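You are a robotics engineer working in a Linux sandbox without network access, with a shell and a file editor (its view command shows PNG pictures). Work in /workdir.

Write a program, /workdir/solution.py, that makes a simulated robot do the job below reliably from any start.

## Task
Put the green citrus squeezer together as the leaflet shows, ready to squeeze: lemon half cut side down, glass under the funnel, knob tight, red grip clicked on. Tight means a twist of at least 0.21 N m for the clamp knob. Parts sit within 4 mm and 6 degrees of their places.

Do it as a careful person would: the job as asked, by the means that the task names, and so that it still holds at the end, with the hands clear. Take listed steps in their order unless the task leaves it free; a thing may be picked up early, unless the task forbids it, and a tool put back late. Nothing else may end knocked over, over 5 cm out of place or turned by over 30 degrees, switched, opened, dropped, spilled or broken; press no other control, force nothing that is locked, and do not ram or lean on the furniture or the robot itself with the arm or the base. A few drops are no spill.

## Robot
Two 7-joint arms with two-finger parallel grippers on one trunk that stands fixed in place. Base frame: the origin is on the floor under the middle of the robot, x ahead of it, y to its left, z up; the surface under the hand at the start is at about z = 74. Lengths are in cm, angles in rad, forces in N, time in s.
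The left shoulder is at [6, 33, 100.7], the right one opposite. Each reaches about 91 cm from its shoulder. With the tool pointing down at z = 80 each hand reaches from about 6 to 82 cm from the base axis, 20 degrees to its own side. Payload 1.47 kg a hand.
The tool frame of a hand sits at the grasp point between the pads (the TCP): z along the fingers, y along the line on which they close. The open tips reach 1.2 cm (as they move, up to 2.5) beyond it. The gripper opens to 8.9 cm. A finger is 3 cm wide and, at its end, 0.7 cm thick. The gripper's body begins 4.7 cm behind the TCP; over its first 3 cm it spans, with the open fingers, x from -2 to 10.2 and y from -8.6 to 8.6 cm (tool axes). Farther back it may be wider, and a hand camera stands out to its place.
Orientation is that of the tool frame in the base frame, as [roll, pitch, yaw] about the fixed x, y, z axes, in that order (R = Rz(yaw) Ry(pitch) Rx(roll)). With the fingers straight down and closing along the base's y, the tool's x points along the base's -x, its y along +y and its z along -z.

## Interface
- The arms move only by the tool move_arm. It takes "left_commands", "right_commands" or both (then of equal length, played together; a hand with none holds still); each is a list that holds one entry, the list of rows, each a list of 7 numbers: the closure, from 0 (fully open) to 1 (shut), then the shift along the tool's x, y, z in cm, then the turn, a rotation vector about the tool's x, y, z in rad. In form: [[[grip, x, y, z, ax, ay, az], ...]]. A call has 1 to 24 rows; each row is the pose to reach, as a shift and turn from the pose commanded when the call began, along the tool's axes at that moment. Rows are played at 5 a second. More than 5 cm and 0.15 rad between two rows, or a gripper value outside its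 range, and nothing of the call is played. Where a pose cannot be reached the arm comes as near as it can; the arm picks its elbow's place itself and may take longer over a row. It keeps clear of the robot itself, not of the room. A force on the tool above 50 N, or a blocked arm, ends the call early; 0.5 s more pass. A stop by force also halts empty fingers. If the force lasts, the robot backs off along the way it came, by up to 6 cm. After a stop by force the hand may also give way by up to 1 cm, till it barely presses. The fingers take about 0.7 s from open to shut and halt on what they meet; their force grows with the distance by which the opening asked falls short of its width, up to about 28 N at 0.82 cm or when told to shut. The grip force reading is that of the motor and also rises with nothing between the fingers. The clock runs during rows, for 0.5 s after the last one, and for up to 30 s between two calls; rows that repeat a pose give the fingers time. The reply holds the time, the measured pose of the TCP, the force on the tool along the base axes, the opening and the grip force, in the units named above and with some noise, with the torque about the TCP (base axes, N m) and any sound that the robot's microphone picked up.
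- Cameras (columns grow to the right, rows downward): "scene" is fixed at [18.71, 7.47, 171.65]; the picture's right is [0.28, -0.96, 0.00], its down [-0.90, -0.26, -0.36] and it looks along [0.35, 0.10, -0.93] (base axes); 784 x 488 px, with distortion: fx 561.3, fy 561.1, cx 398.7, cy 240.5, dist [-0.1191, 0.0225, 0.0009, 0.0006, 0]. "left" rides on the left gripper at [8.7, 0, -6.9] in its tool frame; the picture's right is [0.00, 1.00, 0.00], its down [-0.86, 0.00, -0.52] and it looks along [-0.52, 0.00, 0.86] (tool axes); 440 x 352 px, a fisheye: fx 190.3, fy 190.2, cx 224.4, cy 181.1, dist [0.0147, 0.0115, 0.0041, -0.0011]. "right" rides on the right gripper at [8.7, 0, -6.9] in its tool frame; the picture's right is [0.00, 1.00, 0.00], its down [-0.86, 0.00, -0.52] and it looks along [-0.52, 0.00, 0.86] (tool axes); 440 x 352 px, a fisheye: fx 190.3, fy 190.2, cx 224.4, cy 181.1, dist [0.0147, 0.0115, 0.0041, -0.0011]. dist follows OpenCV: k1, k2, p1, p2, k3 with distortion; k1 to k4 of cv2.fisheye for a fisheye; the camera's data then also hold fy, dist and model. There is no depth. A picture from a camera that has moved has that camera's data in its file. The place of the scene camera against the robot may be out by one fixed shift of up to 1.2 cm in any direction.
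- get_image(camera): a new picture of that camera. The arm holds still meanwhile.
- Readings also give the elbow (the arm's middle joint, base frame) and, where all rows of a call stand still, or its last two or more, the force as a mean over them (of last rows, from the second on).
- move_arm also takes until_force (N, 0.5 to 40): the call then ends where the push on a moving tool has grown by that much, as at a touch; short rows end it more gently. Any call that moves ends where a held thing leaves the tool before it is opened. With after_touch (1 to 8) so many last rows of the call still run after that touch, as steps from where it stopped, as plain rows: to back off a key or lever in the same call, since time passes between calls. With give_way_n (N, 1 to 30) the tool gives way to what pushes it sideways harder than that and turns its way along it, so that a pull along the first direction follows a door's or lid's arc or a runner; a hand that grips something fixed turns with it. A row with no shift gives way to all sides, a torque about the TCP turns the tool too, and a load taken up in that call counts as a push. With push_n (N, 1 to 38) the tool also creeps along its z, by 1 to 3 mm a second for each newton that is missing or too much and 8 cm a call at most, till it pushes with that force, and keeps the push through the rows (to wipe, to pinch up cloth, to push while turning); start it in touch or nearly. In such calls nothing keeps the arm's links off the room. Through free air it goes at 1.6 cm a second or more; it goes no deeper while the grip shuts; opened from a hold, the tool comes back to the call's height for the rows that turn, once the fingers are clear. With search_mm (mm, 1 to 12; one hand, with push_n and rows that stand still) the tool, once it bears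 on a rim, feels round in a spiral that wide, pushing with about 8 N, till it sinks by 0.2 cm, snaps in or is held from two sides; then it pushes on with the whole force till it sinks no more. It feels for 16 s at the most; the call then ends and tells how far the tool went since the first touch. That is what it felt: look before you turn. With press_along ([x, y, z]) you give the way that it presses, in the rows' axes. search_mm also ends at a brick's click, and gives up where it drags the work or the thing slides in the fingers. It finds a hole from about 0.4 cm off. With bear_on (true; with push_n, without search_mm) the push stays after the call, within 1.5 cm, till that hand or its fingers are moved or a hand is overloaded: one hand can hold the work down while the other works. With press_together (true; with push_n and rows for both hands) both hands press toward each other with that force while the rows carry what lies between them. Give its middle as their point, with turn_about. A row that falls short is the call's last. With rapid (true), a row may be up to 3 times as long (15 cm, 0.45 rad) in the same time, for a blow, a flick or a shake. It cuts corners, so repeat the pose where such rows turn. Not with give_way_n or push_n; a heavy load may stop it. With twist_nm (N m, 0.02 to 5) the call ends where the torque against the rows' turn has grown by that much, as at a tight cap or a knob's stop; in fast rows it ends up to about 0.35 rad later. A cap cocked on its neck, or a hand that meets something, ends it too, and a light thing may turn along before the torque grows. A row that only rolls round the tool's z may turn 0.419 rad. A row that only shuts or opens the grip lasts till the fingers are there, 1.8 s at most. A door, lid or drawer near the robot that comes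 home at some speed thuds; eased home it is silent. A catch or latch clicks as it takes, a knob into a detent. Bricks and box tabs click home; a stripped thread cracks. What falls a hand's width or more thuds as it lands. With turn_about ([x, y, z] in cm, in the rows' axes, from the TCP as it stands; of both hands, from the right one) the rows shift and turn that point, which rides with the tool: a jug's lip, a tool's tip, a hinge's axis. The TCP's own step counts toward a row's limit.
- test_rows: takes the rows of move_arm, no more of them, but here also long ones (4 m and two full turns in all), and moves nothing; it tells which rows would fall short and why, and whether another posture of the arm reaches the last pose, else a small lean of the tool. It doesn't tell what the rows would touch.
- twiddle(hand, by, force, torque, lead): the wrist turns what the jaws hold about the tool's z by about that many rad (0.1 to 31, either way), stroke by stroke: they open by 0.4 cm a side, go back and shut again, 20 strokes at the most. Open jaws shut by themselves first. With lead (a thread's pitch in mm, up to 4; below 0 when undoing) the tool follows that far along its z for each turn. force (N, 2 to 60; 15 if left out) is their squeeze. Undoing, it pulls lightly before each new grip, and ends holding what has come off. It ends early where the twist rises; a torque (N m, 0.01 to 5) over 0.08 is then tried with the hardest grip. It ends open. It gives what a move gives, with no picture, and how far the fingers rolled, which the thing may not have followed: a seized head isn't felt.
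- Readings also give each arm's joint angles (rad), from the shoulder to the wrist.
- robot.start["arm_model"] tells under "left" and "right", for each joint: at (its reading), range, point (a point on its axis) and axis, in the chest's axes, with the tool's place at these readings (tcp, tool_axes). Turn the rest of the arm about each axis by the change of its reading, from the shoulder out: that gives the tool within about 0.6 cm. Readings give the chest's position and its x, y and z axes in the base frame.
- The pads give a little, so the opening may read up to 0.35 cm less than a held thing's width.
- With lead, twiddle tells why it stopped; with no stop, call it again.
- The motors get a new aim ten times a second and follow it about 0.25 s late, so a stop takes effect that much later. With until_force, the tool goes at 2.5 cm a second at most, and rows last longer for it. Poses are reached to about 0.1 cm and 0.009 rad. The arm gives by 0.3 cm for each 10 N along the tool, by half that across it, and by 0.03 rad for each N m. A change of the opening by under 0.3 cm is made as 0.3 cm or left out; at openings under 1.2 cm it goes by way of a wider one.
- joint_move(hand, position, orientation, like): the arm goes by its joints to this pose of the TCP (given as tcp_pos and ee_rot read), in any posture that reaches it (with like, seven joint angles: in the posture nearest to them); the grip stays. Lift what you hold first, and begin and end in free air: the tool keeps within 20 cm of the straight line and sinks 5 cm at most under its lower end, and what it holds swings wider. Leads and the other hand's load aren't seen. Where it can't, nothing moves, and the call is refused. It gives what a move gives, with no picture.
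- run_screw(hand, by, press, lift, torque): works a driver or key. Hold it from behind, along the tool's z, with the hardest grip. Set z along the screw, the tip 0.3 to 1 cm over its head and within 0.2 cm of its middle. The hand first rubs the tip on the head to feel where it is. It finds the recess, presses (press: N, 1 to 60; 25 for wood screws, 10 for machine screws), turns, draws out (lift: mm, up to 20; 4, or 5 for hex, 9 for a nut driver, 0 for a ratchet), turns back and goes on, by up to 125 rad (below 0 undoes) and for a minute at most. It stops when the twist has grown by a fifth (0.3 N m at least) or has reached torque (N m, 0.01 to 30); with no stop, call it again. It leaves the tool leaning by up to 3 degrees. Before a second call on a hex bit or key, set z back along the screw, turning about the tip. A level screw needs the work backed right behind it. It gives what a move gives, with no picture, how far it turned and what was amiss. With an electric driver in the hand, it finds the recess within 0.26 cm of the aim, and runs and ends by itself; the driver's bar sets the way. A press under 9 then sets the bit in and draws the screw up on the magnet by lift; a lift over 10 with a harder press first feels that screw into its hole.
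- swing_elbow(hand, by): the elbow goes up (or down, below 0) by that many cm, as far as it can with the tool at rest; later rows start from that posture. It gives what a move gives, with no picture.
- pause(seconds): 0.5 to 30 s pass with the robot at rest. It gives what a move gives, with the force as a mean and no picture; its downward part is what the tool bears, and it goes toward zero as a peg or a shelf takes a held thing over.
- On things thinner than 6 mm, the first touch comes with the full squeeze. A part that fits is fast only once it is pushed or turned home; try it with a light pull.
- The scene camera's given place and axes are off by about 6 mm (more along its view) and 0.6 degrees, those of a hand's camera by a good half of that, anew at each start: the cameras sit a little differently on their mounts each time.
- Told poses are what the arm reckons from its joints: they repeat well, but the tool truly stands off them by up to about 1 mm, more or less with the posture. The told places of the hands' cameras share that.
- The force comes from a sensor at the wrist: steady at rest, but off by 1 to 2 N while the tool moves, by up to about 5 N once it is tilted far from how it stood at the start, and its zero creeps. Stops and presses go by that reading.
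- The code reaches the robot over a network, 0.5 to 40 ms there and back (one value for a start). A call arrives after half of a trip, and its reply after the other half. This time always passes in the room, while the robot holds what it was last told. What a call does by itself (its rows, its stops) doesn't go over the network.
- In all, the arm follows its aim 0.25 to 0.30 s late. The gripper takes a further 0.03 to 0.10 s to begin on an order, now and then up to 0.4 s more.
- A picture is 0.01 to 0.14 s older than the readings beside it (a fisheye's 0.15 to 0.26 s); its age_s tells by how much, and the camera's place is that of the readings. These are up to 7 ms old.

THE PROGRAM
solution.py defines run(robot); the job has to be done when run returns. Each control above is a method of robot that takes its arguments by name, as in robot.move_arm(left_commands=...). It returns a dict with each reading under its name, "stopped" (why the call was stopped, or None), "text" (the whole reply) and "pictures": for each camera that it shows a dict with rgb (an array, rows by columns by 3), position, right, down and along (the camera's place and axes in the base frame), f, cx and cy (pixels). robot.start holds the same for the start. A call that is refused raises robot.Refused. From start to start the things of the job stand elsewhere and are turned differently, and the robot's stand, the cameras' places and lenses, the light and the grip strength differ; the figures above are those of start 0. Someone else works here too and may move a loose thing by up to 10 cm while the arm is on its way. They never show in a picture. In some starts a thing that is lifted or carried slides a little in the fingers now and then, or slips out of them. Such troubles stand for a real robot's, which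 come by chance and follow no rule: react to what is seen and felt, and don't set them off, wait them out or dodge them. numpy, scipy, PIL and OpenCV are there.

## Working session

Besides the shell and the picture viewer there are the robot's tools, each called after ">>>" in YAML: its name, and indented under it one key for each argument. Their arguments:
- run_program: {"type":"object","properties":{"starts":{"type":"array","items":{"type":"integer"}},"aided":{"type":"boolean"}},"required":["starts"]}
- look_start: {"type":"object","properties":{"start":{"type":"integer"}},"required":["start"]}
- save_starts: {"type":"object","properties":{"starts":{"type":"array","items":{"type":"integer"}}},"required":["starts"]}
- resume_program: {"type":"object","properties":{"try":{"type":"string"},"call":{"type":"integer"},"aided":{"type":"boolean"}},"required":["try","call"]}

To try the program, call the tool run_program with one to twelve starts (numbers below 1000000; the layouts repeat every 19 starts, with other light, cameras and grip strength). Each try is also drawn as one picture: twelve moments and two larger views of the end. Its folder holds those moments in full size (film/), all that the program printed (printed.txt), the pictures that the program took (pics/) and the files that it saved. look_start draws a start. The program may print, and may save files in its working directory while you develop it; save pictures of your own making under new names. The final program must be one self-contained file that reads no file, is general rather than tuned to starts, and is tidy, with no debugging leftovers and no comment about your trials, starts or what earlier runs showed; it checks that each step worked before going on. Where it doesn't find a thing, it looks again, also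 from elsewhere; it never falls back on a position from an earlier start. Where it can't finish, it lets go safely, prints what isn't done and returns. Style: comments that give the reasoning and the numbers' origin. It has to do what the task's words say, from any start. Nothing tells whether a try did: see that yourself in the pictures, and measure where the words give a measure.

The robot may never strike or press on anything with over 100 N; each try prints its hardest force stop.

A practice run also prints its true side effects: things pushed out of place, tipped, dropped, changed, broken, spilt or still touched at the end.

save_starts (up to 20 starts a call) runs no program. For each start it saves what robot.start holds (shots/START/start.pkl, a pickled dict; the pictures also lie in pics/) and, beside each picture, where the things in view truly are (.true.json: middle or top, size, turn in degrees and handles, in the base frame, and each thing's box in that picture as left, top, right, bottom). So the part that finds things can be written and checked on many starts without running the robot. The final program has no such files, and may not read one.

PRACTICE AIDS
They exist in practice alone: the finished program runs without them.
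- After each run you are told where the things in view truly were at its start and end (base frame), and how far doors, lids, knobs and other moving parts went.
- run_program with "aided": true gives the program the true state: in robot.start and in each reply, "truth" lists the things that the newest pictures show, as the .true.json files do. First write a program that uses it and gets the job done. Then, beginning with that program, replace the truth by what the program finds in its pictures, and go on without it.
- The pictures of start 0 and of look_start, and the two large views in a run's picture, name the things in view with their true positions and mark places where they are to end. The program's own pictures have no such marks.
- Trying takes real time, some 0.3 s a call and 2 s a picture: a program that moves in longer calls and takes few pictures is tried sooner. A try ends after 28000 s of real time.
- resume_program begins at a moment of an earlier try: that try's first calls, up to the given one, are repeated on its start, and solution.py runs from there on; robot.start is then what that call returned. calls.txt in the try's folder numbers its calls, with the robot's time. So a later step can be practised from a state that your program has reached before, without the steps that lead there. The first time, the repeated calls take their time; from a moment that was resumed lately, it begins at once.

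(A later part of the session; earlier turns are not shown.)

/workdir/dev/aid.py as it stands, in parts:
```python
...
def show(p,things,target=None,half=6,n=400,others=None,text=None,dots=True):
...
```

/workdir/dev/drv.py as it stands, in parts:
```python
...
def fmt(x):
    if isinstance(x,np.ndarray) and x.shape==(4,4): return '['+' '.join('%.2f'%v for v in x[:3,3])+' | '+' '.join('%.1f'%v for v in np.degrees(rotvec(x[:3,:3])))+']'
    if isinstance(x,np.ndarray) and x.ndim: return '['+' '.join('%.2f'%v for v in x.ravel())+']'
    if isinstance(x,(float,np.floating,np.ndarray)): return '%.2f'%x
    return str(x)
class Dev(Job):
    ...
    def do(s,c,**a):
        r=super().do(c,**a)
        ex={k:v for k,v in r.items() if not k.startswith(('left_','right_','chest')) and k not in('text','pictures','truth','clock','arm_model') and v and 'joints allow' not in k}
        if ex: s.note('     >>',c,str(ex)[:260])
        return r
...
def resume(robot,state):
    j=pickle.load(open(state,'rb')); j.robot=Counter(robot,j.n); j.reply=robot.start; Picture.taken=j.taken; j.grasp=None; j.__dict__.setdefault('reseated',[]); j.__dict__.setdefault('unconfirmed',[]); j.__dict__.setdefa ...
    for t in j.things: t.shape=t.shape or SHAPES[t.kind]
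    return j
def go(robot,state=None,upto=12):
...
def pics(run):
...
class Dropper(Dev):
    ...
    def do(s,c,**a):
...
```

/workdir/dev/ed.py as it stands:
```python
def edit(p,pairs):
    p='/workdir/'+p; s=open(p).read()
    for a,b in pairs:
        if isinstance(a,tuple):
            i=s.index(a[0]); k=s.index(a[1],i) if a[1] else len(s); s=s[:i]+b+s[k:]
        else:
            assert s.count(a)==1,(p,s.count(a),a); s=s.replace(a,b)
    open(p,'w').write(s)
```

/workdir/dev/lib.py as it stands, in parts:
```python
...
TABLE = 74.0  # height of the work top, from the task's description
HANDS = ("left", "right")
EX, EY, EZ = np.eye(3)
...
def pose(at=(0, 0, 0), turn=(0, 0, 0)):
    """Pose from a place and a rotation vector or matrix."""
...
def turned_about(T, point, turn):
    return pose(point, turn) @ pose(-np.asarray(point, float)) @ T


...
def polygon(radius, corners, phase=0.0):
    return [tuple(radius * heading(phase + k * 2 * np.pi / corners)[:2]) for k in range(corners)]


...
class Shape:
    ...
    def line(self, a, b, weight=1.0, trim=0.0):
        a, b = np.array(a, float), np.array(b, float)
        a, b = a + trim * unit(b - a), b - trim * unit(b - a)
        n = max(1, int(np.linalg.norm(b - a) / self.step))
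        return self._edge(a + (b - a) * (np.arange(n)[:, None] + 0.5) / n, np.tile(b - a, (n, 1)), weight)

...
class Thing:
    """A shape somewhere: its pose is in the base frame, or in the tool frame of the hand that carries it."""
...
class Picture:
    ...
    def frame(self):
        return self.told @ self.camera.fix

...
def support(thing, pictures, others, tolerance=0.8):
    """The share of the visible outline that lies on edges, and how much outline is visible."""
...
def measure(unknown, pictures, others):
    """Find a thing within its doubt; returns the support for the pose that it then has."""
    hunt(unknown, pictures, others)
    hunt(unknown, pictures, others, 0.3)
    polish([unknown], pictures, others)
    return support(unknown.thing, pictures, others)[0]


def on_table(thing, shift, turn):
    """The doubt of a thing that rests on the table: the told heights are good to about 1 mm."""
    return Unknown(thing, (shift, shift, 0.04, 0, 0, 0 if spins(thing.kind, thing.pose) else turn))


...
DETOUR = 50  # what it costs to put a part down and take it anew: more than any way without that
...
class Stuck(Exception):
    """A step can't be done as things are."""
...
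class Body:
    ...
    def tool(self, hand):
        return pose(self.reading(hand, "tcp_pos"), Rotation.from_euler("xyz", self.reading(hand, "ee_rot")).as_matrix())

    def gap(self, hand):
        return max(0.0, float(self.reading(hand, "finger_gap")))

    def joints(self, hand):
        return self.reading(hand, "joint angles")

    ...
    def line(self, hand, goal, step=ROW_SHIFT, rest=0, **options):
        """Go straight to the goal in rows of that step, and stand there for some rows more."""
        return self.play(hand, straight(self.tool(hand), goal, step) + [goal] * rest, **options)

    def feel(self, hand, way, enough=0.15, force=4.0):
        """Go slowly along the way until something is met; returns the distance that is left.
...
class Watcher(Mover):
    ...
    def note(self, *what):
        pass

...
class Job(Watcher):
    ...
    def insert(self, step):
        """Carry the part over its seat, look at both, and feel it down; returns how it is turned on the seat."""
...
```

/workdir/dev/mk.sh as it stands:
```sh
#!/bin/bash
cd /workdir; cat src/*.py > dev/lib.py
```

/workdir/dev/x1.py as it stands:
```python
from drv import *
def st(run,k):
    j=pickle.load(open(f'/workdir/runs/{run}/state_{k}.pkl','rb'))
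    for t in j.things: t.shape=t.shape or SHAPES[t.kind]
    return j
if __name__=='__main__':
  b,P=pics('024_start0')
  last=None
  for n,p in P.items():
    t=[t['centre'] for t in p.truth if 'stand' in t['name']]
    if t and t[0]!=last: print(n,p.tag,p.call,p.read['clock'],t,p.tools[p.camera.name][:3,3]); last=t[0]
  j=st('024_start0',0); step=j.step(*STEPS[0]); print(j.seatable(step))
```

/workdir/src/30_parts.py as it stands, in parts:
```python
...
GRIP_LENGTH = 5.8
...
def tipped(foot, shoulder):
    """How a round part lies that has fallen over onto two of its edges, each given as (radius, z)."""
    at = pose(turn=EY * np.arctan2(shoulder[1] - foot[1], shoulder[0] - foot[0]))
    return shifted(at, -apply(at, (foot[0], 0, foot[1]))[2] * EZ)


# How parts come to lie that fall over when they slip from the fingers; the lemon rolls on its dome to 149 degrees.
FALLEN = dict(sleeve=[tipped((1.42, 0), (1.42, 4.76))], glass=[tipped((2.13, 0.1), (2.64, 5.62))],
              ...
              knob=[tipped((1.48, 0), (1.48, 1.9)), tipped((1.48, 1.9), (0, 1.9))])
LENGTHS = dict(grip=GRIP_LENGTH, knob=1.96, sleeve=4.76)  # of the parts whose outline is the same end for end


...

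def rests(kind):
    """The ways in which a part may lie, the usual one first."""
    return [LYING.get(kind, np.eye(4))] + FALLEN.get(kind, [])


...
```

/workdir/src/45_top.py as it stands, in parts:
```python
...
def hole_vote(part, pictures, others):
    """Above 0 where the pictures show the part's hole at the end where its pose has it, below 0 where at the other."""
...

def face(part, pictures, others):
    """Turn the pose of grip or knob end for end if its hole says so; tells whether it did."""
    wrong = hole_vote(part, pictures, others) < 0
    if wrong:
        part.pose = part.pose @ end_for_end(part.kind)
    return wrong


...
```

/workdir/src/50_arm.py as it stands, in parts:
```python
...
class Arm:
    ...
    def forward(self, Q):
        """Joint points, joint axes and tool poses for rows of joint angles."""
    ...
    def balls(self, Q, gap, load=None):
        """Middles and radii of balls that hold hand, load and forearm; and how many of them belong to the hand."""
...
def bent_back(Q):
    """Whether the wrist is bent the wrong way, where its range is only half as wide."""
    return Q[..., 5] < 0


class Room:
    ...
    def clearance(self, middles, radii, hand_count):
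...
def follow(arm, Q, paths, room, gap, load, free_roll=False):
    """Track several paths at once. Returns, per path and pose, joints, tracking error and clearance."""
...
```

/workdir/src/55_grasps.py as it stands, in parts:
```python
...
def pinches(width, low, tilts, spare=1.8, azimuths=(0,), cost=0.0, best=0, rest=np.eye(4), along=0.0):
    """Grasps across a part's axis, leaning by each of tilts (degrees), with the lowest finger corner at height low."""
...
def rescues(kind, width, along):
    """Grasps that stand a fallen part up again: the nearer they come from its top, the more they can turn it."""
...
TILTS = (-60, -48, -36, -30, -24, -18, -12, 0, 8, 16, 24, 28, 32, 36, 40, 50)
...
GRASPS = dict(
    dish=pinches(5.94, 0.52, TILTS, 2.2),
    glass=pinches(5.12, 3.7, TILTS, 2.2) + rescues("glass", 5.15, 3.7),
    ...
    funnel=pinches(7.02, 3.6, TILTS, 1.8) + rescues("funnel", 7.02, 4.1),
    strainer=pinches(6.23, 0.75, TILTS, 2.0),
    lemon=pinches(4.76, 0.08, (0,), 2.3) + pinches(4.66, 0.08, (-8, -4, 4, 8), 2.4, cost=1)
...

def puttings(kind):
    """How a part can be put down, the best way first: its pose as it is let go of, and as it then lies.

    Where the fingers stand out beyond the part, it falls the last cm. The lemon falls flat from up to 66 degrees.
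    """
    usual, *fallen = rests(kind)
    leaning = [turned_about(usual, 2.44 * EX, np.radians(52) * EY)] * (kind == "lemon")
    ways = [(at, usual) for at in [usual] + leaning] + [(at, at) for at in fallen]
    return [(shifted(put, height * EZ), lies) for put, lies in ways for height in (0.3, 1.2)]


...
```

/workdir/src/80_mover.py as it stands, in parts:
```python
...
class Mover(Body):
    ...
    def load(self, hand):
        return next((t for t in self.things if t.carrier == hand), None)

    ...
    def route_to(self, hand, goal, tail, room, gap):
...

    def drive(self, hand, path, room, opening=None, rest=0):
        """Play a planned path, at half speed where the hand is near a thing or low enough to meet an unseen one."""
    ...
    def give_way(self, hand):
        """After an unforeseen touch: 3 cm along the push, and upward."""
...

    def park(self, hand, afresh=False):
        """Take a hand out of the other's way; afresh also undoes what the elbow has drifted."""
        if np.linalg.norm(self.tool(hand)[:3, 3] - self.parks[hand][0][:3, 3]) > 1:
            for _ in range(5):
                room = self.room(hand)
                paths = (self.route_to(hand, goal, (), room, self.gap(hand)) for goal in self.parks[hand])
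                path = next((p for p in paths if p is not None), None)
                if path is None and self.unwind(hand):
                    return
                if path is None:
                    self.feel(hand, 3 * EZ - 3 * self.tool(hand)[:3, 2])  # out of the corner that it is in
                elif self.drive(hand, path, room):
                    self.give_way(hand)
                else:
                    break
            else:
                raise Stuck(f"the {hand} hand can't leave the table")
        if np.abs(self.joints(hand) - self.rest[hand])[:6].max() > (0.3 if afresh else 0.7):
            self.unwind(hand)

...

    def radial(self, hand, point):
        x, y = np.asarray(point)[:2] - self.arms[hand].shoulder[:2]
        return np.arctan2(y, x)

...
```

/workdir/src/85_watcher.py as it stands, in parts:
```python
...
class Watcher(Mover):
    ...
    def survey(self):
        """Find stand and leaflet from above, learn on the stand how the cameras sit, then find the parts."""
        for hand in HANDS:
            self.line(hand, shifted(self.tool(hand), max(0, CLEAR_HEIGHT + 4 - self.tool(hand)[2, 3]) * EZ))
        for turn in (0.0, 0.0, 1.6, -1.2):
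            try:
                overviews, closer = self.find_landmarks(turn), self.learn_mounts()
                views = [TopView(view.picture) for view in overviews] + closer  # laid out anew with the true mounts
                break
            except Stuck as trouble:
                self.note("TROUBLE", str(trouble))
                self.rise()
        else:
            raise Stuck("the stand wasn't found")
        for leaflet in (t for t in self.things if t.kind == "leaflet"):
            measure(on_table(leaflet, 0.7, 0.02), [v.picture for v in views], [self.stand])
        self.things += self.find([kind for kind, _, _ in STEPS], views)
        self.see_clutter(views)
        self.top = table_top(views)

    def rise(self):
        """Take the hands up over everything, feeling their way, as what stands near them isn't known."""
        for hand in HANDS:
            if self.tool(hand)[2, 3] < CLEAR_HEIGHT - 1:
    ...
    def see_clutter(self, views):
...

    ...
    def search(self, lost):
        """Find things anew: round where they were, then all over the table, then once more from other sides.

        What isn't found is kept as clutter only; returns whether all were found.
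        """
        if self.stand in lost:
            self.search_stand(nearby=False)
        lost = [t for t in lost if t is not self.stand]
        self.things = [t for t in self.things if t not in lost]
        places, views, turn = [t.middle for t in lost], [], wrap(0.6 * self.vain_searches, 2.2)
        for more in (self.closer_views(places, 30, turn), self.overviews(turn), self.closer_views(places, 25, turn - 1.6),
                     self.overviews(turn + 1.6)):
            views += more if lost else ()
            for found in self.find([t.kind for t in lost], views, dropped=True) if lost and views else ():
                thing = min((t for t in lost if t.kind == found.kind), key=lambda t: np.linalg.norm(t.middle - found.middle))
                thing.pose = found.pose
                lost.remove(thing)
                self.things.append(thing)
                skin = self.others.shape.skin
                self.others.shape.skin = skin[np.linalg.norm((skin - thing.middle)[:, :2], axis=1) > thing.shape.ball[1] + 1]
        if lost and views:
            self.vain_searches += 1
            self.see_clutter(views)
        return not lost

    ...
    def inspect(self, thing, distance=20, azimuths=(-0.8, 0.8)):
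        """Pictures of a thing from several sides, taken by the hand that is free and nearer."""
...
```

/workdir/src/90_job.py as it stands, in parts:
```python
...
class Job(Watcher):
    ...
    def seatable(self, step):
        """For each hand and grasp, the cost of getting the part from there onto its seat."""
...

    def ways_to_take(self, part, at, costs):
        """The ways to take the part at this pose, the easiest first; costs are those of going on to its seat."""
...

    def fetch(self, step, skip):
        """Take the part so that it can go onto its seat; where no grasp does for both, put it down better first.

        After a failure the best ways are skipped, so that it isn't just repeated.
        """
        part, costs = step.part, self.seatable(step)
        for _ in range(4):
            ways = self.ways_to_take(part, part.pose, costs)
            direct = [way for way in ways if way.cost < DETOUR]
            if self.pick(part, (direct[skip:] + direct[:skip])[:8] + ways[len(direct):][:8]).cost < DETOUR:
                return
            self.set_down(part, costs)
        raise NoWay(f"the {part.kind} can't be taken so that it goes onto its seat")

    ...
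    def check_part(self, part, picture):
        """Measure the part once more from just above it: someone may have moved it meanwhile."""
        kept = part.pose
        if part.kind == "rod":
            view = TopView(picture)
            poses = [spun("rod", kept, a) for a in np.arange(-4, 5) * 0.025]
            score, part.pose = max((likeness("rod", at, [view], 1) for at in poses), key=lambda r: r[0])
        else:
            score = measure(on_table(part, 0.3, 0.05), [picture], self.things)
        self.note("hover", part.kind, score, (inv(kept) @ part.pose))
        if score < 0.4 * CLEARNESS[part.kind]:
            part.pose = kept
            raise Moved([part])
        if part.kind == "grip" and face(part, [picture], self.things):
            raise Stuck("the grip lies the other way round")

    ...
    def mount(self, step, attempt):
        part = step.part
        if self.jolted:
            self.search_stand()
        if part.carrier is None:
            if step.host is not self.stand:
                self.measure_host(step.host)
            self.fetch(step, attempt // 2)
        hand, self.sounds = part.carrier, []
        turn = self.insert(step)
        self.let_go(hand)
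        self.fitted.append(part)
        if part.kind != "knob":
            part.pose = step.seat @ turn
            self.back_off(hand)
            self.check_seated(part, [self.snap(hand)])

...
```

```bash
cd /workdir; cat > solution.py <<'EOT'
import os
os.environ['OMP_NUM_THREADS']=os.environ['OPENBLAS_NUM_THREADS']='1'
import sys; sys.path.insert(0,'/workdir/dev')
from drv import *
def run(robot):
    j=resume(robot,'/workdir/runs/048_start102/state_5.pkl'); h='left'; j.closure[h]=1.0
    arm=j.arms[h]; here=j.joints(h); rest=j.rest[h]; print(fmt(here),fmt(rest))
    for q in np.linspace(here,rest,5)[1:]:
        goal=arm.forward(q[None])[2][0]
        try:
            j.do("joint_move", hand=h, position=goal[:3, 3].tolist(), like=q.tolist(),orientation=Rotation.from_matrix(goal[:3, :3]).as_euler("xyz").tolist())
            print('ok',fmt(q),fmt(j.joints(h)),fmt(goal[:3,3]),fmt(j.tool(h)[:3,3]),{k:v for k,v in j.reply.items() if not k.startswith(('left_','right_','chest')) and k not in('text','pictures','clock','arm_model')})
        except NoWay as e: print('no',fmt(q),fmt(goal[:3,3]),fmt(goal[:3,2]),e)
EOT
```

```text
(no output)
```

>>> resume_program:
  try: "048_start102"
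  call: 207

```text
start 102: the program ran to its end; ended at 488 s after 4 calls; force stops 0; side effects: squeezer funnel is still touched; picture: runs/049_start102/film.png
truly, at the start (base frame, cm): squeezer stand middle [65.0, 16.5, 85.8], turned 85.0 degrees; drip dish middle [36.9, 29.6, 74.7], turned 174.0 degrees; juice glass middle [37.5, 48.1, 76.8], turned -103.0 degrees; spacer sleeve middle [44.9, 11.3, 76.4], turned 56.0 degrees; spacer sleeve middle [67.1, 28.6, 76.4], turned 8.0 degrees; funnel bracket middle [61.7, 46.0, 74.9], turned 125.0 degrees; juice funnel middle [46.8, 28.6, 76.2], turned 89.0 degrees; round strainer middle [46.3, 3.1, 74.8], turned -107.0 degrees; small lemon half middle [69.1, 0.3, 75.7], turned -122.0 degrees; squeezer head middle [36.6, -20.4, 78.1], turned 24.0 degrees; lever rod middle [56.2, -8.1, 74.7], turned 71.0 degrees; clamp knob middle [39.0, -8.3, 75.0], turned 64.0 degrees; lever grip middle [45.7, -6.7, 75.2], turned -60.0 degrees; crank knob middle [41.2, 60.5, 75.6], turned -90.0 degrees; crown nut middle [50.2, 60.5, 74.8], turned -90.0 degrees
truly, at the end (base frame, cm): squeezer stand middle [58.6, 21.9, 85.8], turned 88.0 degrees; drip dish middle [60.1, 21.8, 76.1], turned -174.0 degrees; juice glass middle [60.0, 21.8, 78.5], turned 75.0 degrees; spacer sleeve middle [44.9, 11.3, 76.4], turned 56.0 degrees; spacer sleeve middle [53.9, 22.1, 81.2], turned 5.0 degrees; funnel bracket middle [58.3, 21.9, 84.5], turned 88.0 degrees; juice funnel middle [67.7, 41.4, 93.8], turned 102.0 degrees; round strainer middle [46.3, 3.1, 74.8], turned -107.0 degrees; small lemon half middle [69.1, 0.3, 75.7], turned -122.0 degrees; squeezer head middle [36.6, -20.4, 78.1], turned 24.0 degrees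; lever rod middle [56.2, -8.1, 74.7], turned 71.0 degrees; clamp knob middle [39.0, -8.3, 75.0], turned 64.0 degrees; lever grip middle [45.7, -6.7, 75.2], turned -60.0 degrees; mill bridge middle [64.2, 65.5, 74.5], turned -90.0 degrees; citrus squeezer leaflet middle [86.0, 13.4, 87.3], turned -88.0 degrees; crank knob middle [41.2, 60.5, 75.6], turned -90.0 degrees
[-0.32 0.51 0.58 1.85 2.79 -0.88 -1.41] [-0.16 -0.47 -0.28 2.15 -0.13 1.45 1.75]
ok [-0.28 0.27 0.37 1.92 2.06 -0.30 -0.62] [-0.31 0.27 0.40 1.92 2.06 -0.30 -0.63] [65.48 40.92 95.92] [65.47 40.95 95.96] {'stopped': None}
no [-0.24 0.02 0.15 2.00 1.33 0.29 0.17] [69.11 38.77 111.03] [0.86 -0.20 -0.47] joint_move was refused: it found no way there; nothing moved
no [-0.20 -0.23 -0.06 2.07 0.60 0.87 0.96] [57.66 38.55 111.72] [0.55 -0.32 -0.77] joint_move was refused: it found no way there; nothing moved
no [-0.16 -0.47 -0.28 2.15 -0.13 1.45 1.75] [36.00 50.00 108.00] [0.00 0.00 -1.00] joint_move was refused: it found no way there; nothing moved
```

```bash
cd /workdir; cat > /tmp/e.py <<'EOF'
s=open('src/80_mover.py').read()
a=s.index('    def park(self'); b=s.index('    def radial(')
s=s[:a]+'''    def parked(self, hand):
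        return np.linalg.norm(self.tool(hand)[:3, 3] - self.parks[hand][0][:3, 3]) < 1.5

    def park(self, hand, afresh=False):
        """Take a hand out of the other's way; afresh also undoes what the elbow has drifted."""
        for _ in range(6):
            bent = bent_back(self.joints(hand))
            if self.parked(hand) and not bent:
                break
            room = self.room(hand)
            paths = (self.route_to(hand, goal, (), room, self.gap(hand)) for goal in self.parks[hand])
            path = (bent and self.unbending(hand, room)) or next(filter(None, paths), None)
            if path is None:
                self.feel(hand, 3 * EZ - 3 * self.tool(hand)[:3, 2])  # out of the corner that it is in
            elif self.drive(hand, path, room):
                self.give_way(hand)
        if not self.parked(hand):
            raise Stuck(f"the {hand} hand can't leave the table")
        if np.abs(self.joints(hand) - self.rest[hand])[:6].max() > (0.3 if afresh else 0.7):
            goal = self.parks[hand][0]
            try:
                self.do("joint_move", hand=hand, position=goal[:3, 3].tolist(), like=self.rest[hand].tolist(),
                        orientation=Rotation.from_matrix(goal[:3, :3]).as_euler("xyz").tolist())
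            except NoWay:
                pass  # the posture that the arm has will do

    def unbending(self, hand, room):
        """A path to the parking place for a wrist that is bent back: right through its straight posture, then round.

        Where that would meet something, some of the upper joints go to their rest first.
        """
        arm, here, rest = self.arms[hand], self.joints(hand), self.rest[hand]
        for first in ([1, 3], [], [1], [0, 1, 2, 3]):
            via = np.where(np.isin(range(7), first), rest, here)
            stops = [here, via, np.r_[via[:5], 0.8, via[6]], rest]
            way = [np.linspace(a, b, 2 + int(np.linalg.norm(b - a) / 0.08))[1:] for a, b in zip(stops, stops[1:])]
            path = list(arm.forward(np.vstack(way))[2])
            joints, _, clear = follow(arm, here[None], [path], room, self.gap(hand), self.load(hand))
            if clear.min() > np.clip(clear[0, 0] - 0.1, 1, 2) and not bent_back(joints[0, -1]):
                return path
        return None

'''+s[b:]
open('src/80_mover.py','w').write(s)
EOF
python3 /tmp/e.py; dev/mk.sh; cd dev; export OMP_NUM_THREADS=1 OPENBLAS_NUM_THREADS=1; python3 - <<'EOF'
from x1 import *
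import glob
for run in ('045_start105','045_start102','033_start59','037_start83','045_start103','048_start102'):
    b,P=pics(run); j=st(run,0 if run[:3]!='048' else 5); j.note=lambda *a:None; out=[]
    for n,p in P.items():
        for h in HANDS:
            j.reply=p.read
            if bent_back(j.joints(h)):
                j.things=p.things; room=j.room(h); path=j.unbending(h,room)
                if path is None: out.append(f'{n}:NO({room.clearance(*j.arms[h].balls(j.joints(h)[None],j.gap(h),j.load(h)))[0]:.1f})')
                else:
                    J,E,C=follow(j.arms[h],j.joints(h)[None],[path],room,j.gap(h),j.load(h)); out.append(f'{n}:{len(path)},{np.abs(J[0,-1]-j.rest[h]).max():.1f}')
    print(run,*out)
EOF
cd ..; cat > solution.py <<'EOT'
import os
os.environ['OMP_NUM_THREADS']=os.environ['OPENBLAS_NUM_THREADS']='1'
import sys; sys.path.insert(0,'/workdir/dev')
from drv import *
def run(robot): go(robot,'/workdir/runs/045_start102/state_4.pkl',5)
EOT
```

```text
045_start105 34:65,0.2 36:62,0.1 37:86,0.0 38:74,0.2 39:NO(3.0) 40:82,0.9 41:88,0.2 42:84,0.6 43:82,0.5 44:83,0.6 45:124,0.3 46:120,0.3 47:122,0.2 48:NO(3.0) 49:NO(-0.2) 50:NO(3.0) 51:NO(3.0) 52:NO(-0.3) 53:NO(3.0) 54:88,1.0 55:86,0.9 56:86,1.0 57:87,1.0 58:86,1.0 59:87,1.0 60:91,1.1 61:87,1.0 62:89,1.1 63:90,1.1 64:89,1.0 65:90,1.1
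045_start102 45:69,0.2 46:66,0.2 47:65,0.2 48:68,0.1 49:NO(1.6) 50:103,0.5 51:71,0.4 52:89,0.1 53:92,0.7 54:90,0.7 55:91,0.7 56:90,1.1 57:87,1.0 58:88,1.0 59:90,1.1 60:87,1.1 61:89,1.1 62:95,0.6 63:95,0.5 64:83,1.2 65:94,0.7 66:94,0.6 67:NO(-0.1) 68:NO(3.0) 69:94,2.8 70:93,0.7 71:88,0.7 72:86,0.7 73:87,0.7 74:82,1.5 75:79,1.3 76:105,2.9 77:80,0.8 78:97,1.2 79:80,1.2 80:79,1.0 81:99,2.8 82:94,0.7
033_start59 29:69,0.5 30:84,0.6 31:83,0.6 32:85,0.6 33:78,0.5 34:78,0.6 35:112,2.9 36:107,2.9 37:106,2.8 38:87,1.2 39:101,2.8 40:95,0.9 41:NO(-0.2) 42:118,2.9 43:85,1.2 44:101,2.8 45:86,1.3 46:78,1.4 47:107,2.6
037_start83 122:105,2.1 123:109,2.1
045_start103 112:100,0.4 113:103,1.1
048_start102 50:104,0.5 51:72,0.4 52:88,0.1 53:92,0.7 54:89,0.7 55:91,0.7 56:81,0.9 57:79,0.9 58:81,0.9 59:92,0.7 60:94,0.6 61:83,1.2 62:93,0.7
```

>>> resume_program:
  try: "045_start102"
  call: 189
  aided: true

```text
start 102: the program ran to its end; ended at 546 s after 36 calls; force stops 0; side effects: none; picture: runs/050_start102/film.png
truly, at the start (base frame, cm): squeezer stand middle [65.0, 16.5, 85.8], turned 85.0 degrees; drip dish middle [36.9, 29.6, 74.7], turned 174.0 degrees; juice glass middle [37.5, 48.1, 76.8], turned -103.0 degrees; spacer sleeve middle [44.9, 11.3, 76.4], turned 56.0 degrees; spacer sleeve middle [67.1, 28.6, 76.4], turned 8.0 degrees; funnel bracket middle [61.7, 46.0, 74.9], turned 125.0 degrees; juice funnel middle [46.8, 28.6, 76.2], turned 89.0 degrees; round strainer middle [46.3, 3.1, 74.8], turned -107.0 degrees; small lemon half middle [69.1, 0.3, 75.7], turned -122.0 degrees; squeezer head middle [36.6, -20.4, 78.1], turned 24.0 degrees; lever rod middle [56.2, -8.1, 74.7], turned 71.0 degrees; clamp knob middle [39.0, -8.3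, 75.0], turned 64.0 degrees; lever grip middle [45.7, -6.7, 75.2], turned -60.0 degrees; crank knob middle [41.2, 60.5, 75.6], turned -90.0 degrees; crown nut middle [50.2, 60.5, 74.8], turned -90.0 degrees
truly, at the end (base frame, cm): squeezer stand middle [58.6, 21.9, 85.8], turned 88.0 degrees; drip dish middle [60.1, 21.8, 76.1], turned -174.0 degrees; juice glass middle [60.0, 21.8, 78.5], turned 75.0 degrees; spacer sleeve middle [44.9, 11.3, 76.4], turned 56.0 degrees; spacer sleeve middle [53.9, 22.1, 81.2], turned 5.0 degrees; funnel bracket middle [58.3, 21.9, 84.4], turned 88.0 degrees; juice funnel middle [60.1, 21.8, 84.2], turned -142.0 degrees; round strainer middle [46.3, 3.1, 74.8], turned -107.0 degrees; small lemon half middle [69.1, 0.3, 75.7], turned -122.0 degrees; squeezer head middle [36.6, -20.4, 78.1], turned 24.0 degrees; lever rod middle [56.2, -8.1, 74.7], turned 71.0 degrees; clamp knob middle [39.0, -8.3, 75.0], turned 64.0 degrees; lever grip middle [45.7, -6.7, 75.2], turned -60.0 degrees; crank knob middle [41.2, 60.5, 75.6], turned -90.0 degrees; crown nut middle [50.2, 60.5, 74.8], turned -90.0 degrees; mill paddle middle [40.2, 71.0, 78.7], turned -90.0 degrees
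['strainer not fitted', 'lemon not fitted'] 546.3 cpu 4
```

```bash
cd /workdir; cat > /tmp/e.py <<'EOF'
import sys; sys.path.insert(0,'dev')
from ed import edit
edit('src/80_mover.py',[
('''            except NoWay:
                pass  # the posture that the arm has will do''','''            except NoWay:
                self.note("REFUSED", self.joints(hand))
                pass  # the posture that the arm has will do''')])
edit('src/90_job.py',[
('''    def fetch(self, step, skip):''','''    def fetch(self, step, attempt):'''),
('''        After a failure the best ways are skipped, so that it isn't just repeated.
''','''        So that a failure isn't just repeated, every third attempt goes to the other hand, and later ones skip ways.
'''),
('''        part, costs = step.part, self.seatable(step)
        for _ in range(4):
            ways = self.ways_to_take(part, part.pose, costs)
            direct = [way for way in ways if way.cost < DETOUR]
''','''        part, costs, skip = step.part, self.seatable(step), attempt // 3 * 2
        for _ in range(4):
            ways = self.ways_to_take(part, part.pose, costs)
            direct = [way for way in ways if way.cost < DETOUR]
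            direct.sort(key=lambda way: attempt % 3 == 2 and way.hand == ways[0].hand)
'''),
("self.fetch(step, attempt // 2)","self.fetch(step, attempt)"),
])
EOF
python3 /tmp/e.py; dev/mk.sh; cd dev; export OMP_NUM_THREADS=1 OPENBLAS_NUM_THREADS=1; grep -h "LANDED" ../runs/034_*/notes.txt | grep "dish\|strainer\|head" | cut -c1-150; python3 - <<'EOF'
from x1 import *
b,P=pics('045_start102')
st_=Thing('strainer',pose((43.1,47.7,74)))
for t in P[83].things:
    if t.kind=='strainer': st_=t
rows=[show(P[n],[st_],half=5,n=250,dots=False) for n in (74,75,78,79,80,83)]
s2=[t for t in P[71].things if t.kind=='strainer'][0]
r2=[show(P[71],[s2],half=5,n=250,dots=d) for d in (False,True)]
for n in (28,29): pass
d=[(n,t) for n,p in P.items() for t in p.things if t.kind=='dish' and p.tag=='0dish' and t.carrier is None][0]
r2+=[show(P[d[0]],[d[1]],half=5,n=250,dots=k) for k in (False,True)]
r2+=[show(P[83],[st_],half=5,n=250,dots=True)]*2
cv2.imwrite('/workdir/v/q.png',np.vstack([np.hstack(rows),np.hstack(r2)]))
EOF
```

```text
 112 p32     296 LANDED head [65.74 9.51 103.37] [([46.4, -7.2, 78.1], 112.0, 0)]
 180 p51     445 LANDED dish [55.22 6.09 78.32] [([53.2, 5.0, 74.7], -126.0, 0)]
 104 p30     260 LANDED head [38.61 46.83 107.02] [([73.3, 11.1, 82.1], -39.0, 0)]
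 164 p48     412 LANDED strainer [56.70 9.98 88.82] [([65.3, -18.5, 74.8], -134.0, 0)]
 194 p57     478 LANDED dish [56.70 10.02 77.91] [([41.8, 25.0, 74.7], 172.0, 0)]
 101 p28     262 LANDED head [54.64 9.56 103.36] [([53.2, -2.5, 82.1], 88.0, 0)]
 163 p46     413 LANDED strainer [52.22 9.86 88.86] [([43.3, 9.0, 75.6], -52.0, 14)]
 193 p55     481 LANDED dish [52.20 10.00 77.95] [([48.9, 34.5, 74.7], -168.0, 0)]
```

View /workdir/v/q.png

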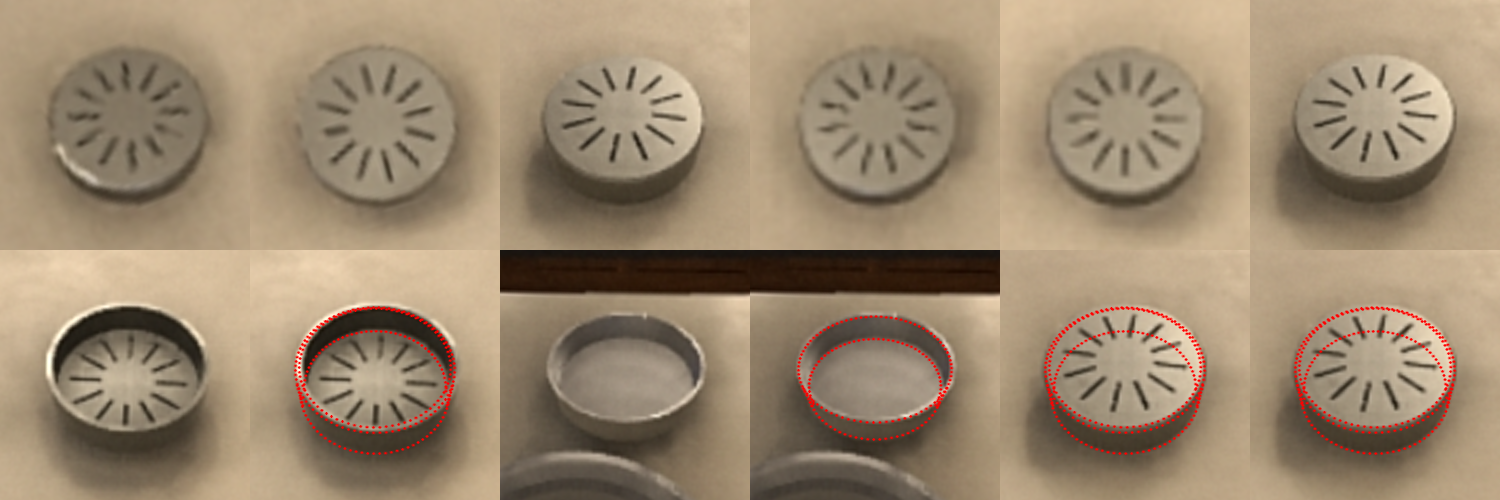

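```bash
cd /workdir; cat > /tmp/e.py <<'EOF'
import sys; sys.path.insert(0,'dev')
from ed import edit
edit('src/45_top.py',[
('''def face(part, pictures, others):
    """Turn the pose of grip or knob end for end if its hole says so; tells whether it did."""
    wrong = hole_vote(part, pictures, others) < 0
''','''def floor_vote(part, pictures, others):
    """The same for dish and strainer: seen aslant, an upright one shows where its floor meets its far wall."""
    foot, vote = pose((*part.pose[:2, 3], TABLE + 0.27)), 0.0
    for picture in pictures:
        x, y, z = ray = foot[:3, 3] - picture.frame[:3, 3]
        corners, arc = polygon(FLOORS[part.kind], 24, np.arctan2(y, x) - np.pi / 4)[:7], Shape()
        for a, b in zip(corners, corners[1:]):
            arc.line((*a, 0), (*b, 0))
        share, seen = support(Thing("floor", foot, shape=arc), [picture], [t for t in others if t is not part], 1.5)
        if seen > 10 and picture.data["f"] * np.hypot(x, y) / (ray @ ray) > 4:  # pixels for each cm of the wall
            vote += share - 0.3
    return vote * part.pose[2, 2]


def face(part, pictures, others):
    """Turn a part's pose end for end if the pictures say so; tells whether it did."""
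    wrong = (floor_vote if part.kind in FLOORS else hole_vote)(part, pictures, others) < 0
''')])
edit('src/30_parts.py',[
('''LENGTHS = dict(grip=GRIP_LENGTH, knob=1.96, sleeve=4.76)  # of the parts whose outline is the same end for end
''','''# The parts whose outline is much the same end for end, and the radii of the floors that tell dish and strainer's top.
LENGTHS = dict(grip=GRIP_LENGTH, knob=1.96, sleeve=4.76, dish=1.3, strainer=1.68)
FLOORS = dict(dish=2.66, strainer=2.9)
''')])
EOF
python3 /tmp/e.py; dev/mk.sh; cd dev; export OMP_NUM_THREADS=1 OPENBLAS_NUM_THREADS=1; cat > g1.py <<'EOF'
from x1 import *
import glob,os,re
out={'dish':[],'strainer':[]}
for d in sorted(sum((glob.glob(f'/workdir/runs/{p}_*') for p in sys.argv[1:]),[])):
    if not os.path.exists(d+'/pics.pkl'): continue
    hv=[(int(m[1]),m[2]) for m in re.finditer(r' p(\d+) +\d+ hover (dish|strainer)',open(d+'/notes.txt').read())]
    if not hv: continue
    b,P=pics(os.path.basename(d))
    for n,k in hv:
        p=P[n]; t=[t for t in p.things if t.kind==k][0]
        sc=measure(on_table(t,0.3,0.05),[p],p.things); tr=[x['tilt'] for x in p.truth or [] if NAMES.get(x['name'])==k]
        out[k].append('%.2f/%.2f%s'%(floor_vote(t,[p],p.things),sc,'' if tr==[0] else f'({tr})'))
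for k in out: print(k,*sorted(out[k]))
EOF
python3 g1.py 033 034 037 038 045
```

```text
dish 0.36/0.50 0.42/0.66 0.46/0.73 0.46/0.74 0.48/0.61 0.49/0.71 0.49/0.76 0.50/0.73 0.50/0.78 0.51/0.67 0.51/0.74 0.52/0.78 0.54/0.68 0.54/0.75 0.56/0.72 0.56/0.72 0.56/0.77 0.56/0.78 0.57/0.79 0.59/0.73 0.59/0.74 0.61/0.74 0.63/0.79 0.64/0.77
strainer -0.22/0.39([180]) -0.22/0.48([180]) 0.00/0.65 0.00/0.68 0.00/0.70 0.00/0.71 0.00/0.71 0.52/0.79 0.61/0.72 0.61/0.76 0.63/0.69 0.63/0.72 0.63/0.72 0.63/0.74 0.64/0.72 0.64/0.74 0.65/0.73 0.66/0.68 0.66/0.73 0.66/0.73 0.66/0.77 0.67/0.71 0.67/0.73 0.67/0.74 0.67/0.75 0.68/0.76
```

```bash
cd /workdir; cat > /tmp/e.py <<'EOF'
import sys; sys.path.insert(0,'dev')
from ed import edit
s=open('src/30_parts.py').read()
a=s.index('# How parts come to lie'); b=s.index('def rests(')
s=s[:a]+'''LENGTHS = dict(grip=GRIP_LENGTH, knob=1.96, sleeve=4.76, dish=1.3, strainer=1.68)  # of parts with two like ends
FLOORS = dict(dish=2.66, strainer=2.9)  # the radii inside


def end_for_end(kind):
    return pose((0, 0, LENGTHS[kind]), np.pi * EX)


# How parts can come to lie that fall over when they slip from the fingers; the lemon rests on its dome at 149 degrees.
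FALLEN = dict(sleeve=[tipped((1.42, 0), (1.42, 4.76))], glass=[tipped((2.13, 0.1), (2.64, 5.62))],
              funnel=[tipped((1.27, 0), (3.0, 2.28)), tipped((3.02, 2.2), (3.5, 4.38)), tipped((3.5, 4.38), (0, 4.38))],
              lemon=[tipped((1.4, 2.64), (0.54, 3.15)), tipped((0.1, 2.98), (0, 2.98))],
              knob=[tipped((1.48, 0), (1.48, 1.9)), tipped((1.48, 1.9), (0, 1.9))],
              dish=[end_for_end("dish")], strainer=[end_for_end("strainer")])


'''+s[b:]
open('src/30_parts.py','w').write(s)
edit('src/55_grasps.py',[
("dish=pinches(5.94, 0.52, TILTS, 2.2),",'dish=pinches(5.94, 0.52, TILTS, 2.2) + rescues("dish", 5.86, 0.6),'),
("strainer=pinches(6.23, 0.75, TILTS, 2.0),",'strainer=pinches(6.23, 0.75, TILTS, 2.0) + rescues("strainer", 6.23, 0.8),'),
('''def puttings(kind):''','''# Flat parts fall onto their bottoms from a lean: the radius there, and angles short of those at which they balance.
LEANS = dict(lemon=(2.44, [52]), dish=(2.7, [66, 72]), strainer=(3.07, [66, 72]))


def puttings(kind):'''),
('''it falls the last cm. The lemon falls flat from up to 66 degrees.''','''it falls the last cm.'''),
('''    usual, *fallen = rests(kind)
    leaning = [turned_about(usual, 2.44 * EX, np.radians(52) * EY)] * (kind == "lemon")
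''','''    (usual, *fallen), (radius, leans) = rests(kind), LEANS.get(kind, (0, []))
    leaning = [turned_about(usual, sign * radius * EX, sign * np.radians(lean) * EY) for lean in leans for sign in (1, -1)]
'''),
])
edit('src/85_watcher.py',[
('''        lost = [t for t in lost if t is not self.stand]
        self.things = [t for t in self.things if t not in lost]
''','''        lost, flat = [t for t in lost if t is not self.stand], [t for t in lost if t.kind in FLOORS]
        self.things = [t for t in self.things if t not in lost]
'''),
('''            self.see_clutter(views)
        return not lost
''','''            self.see_clutter(views)
        for part in (t for t in flat if t not in lost):
            face(part, self.inspect(part), self.things)
            self.note("faced", part.pose)
        return not lost
'''),
])
edit('src/90_job.py',[
('''        if part.kind == "grip" and face(part, [picture], self.things):
            raise Stuck("the grip lies the other way round")''','''        if part.kind in ("grip", *FLOORS) and self.rests_on_table(part) and face(part, [picture], self.things):
            raise Stuck(f"the {part.kind} lies the other way round")'''),
])
EOF
python3 /tmp/e.py; grep -n "rests_on_table" src/*.py; sed -n '/def search(/,/def search_stand/p' src/85_watcher.py
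```

```text
src/90_job.py:95:        if part.kind in ("grip", *FLOORS) and self.rests_on_table(part) and face(part, [picture], self.things):
    def search(self, lost):
        """Find things anew: round where they were, then all over the table, then once more from other sides.

        What isn't found is kept as clutter only; returns whether all were found.
        """
        if self.stand in lost:
            self.search_stand(nearby=False)
        lost, flat = [t for t in lost if t is not self.stand], [t for t in lost if t.kind in FLOORS]
        self.things = [t for t in self.things if t not in lost]
        places, views, turn = [t.middle for t in lost], [], wrap(0.6 * self.vain_searches, 2.2)
        for more in (self.closer_views(places, 30, turn), self.overviews(turn), self.closer_views(places, 25, turn - 1.6),
                     self.overviews(turn + 1.6)):
            views += more if lost else ()
            for found in self.find([t.kind for t in lost], views, dropped=True) if lost and views else ():
                thing = min((t for t in lost if t.kind == found.kind), key=lambda t: np.linalg.norm(t.middle - found.middle))
                thing.pose = found.pose
                lost.remove(thing)
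                self.things.append(thing)
                skin = self.others.shape.skin
                self.others.shape.skin = skin[np.linalg.norm((skin - thing.middle)[:, :2], axis=1) > thing.shape.ball[1] + 1]
        if lost and views:
            self.vain_searches += 1
            self.see_clutter(views)
        for part in (t for t in flat if t not in lost):
            face(part, self.inspect(part), self.things)
            self.note("faced", part.pose)
        return not lost

    def search_stand(self, nearby=True):
```

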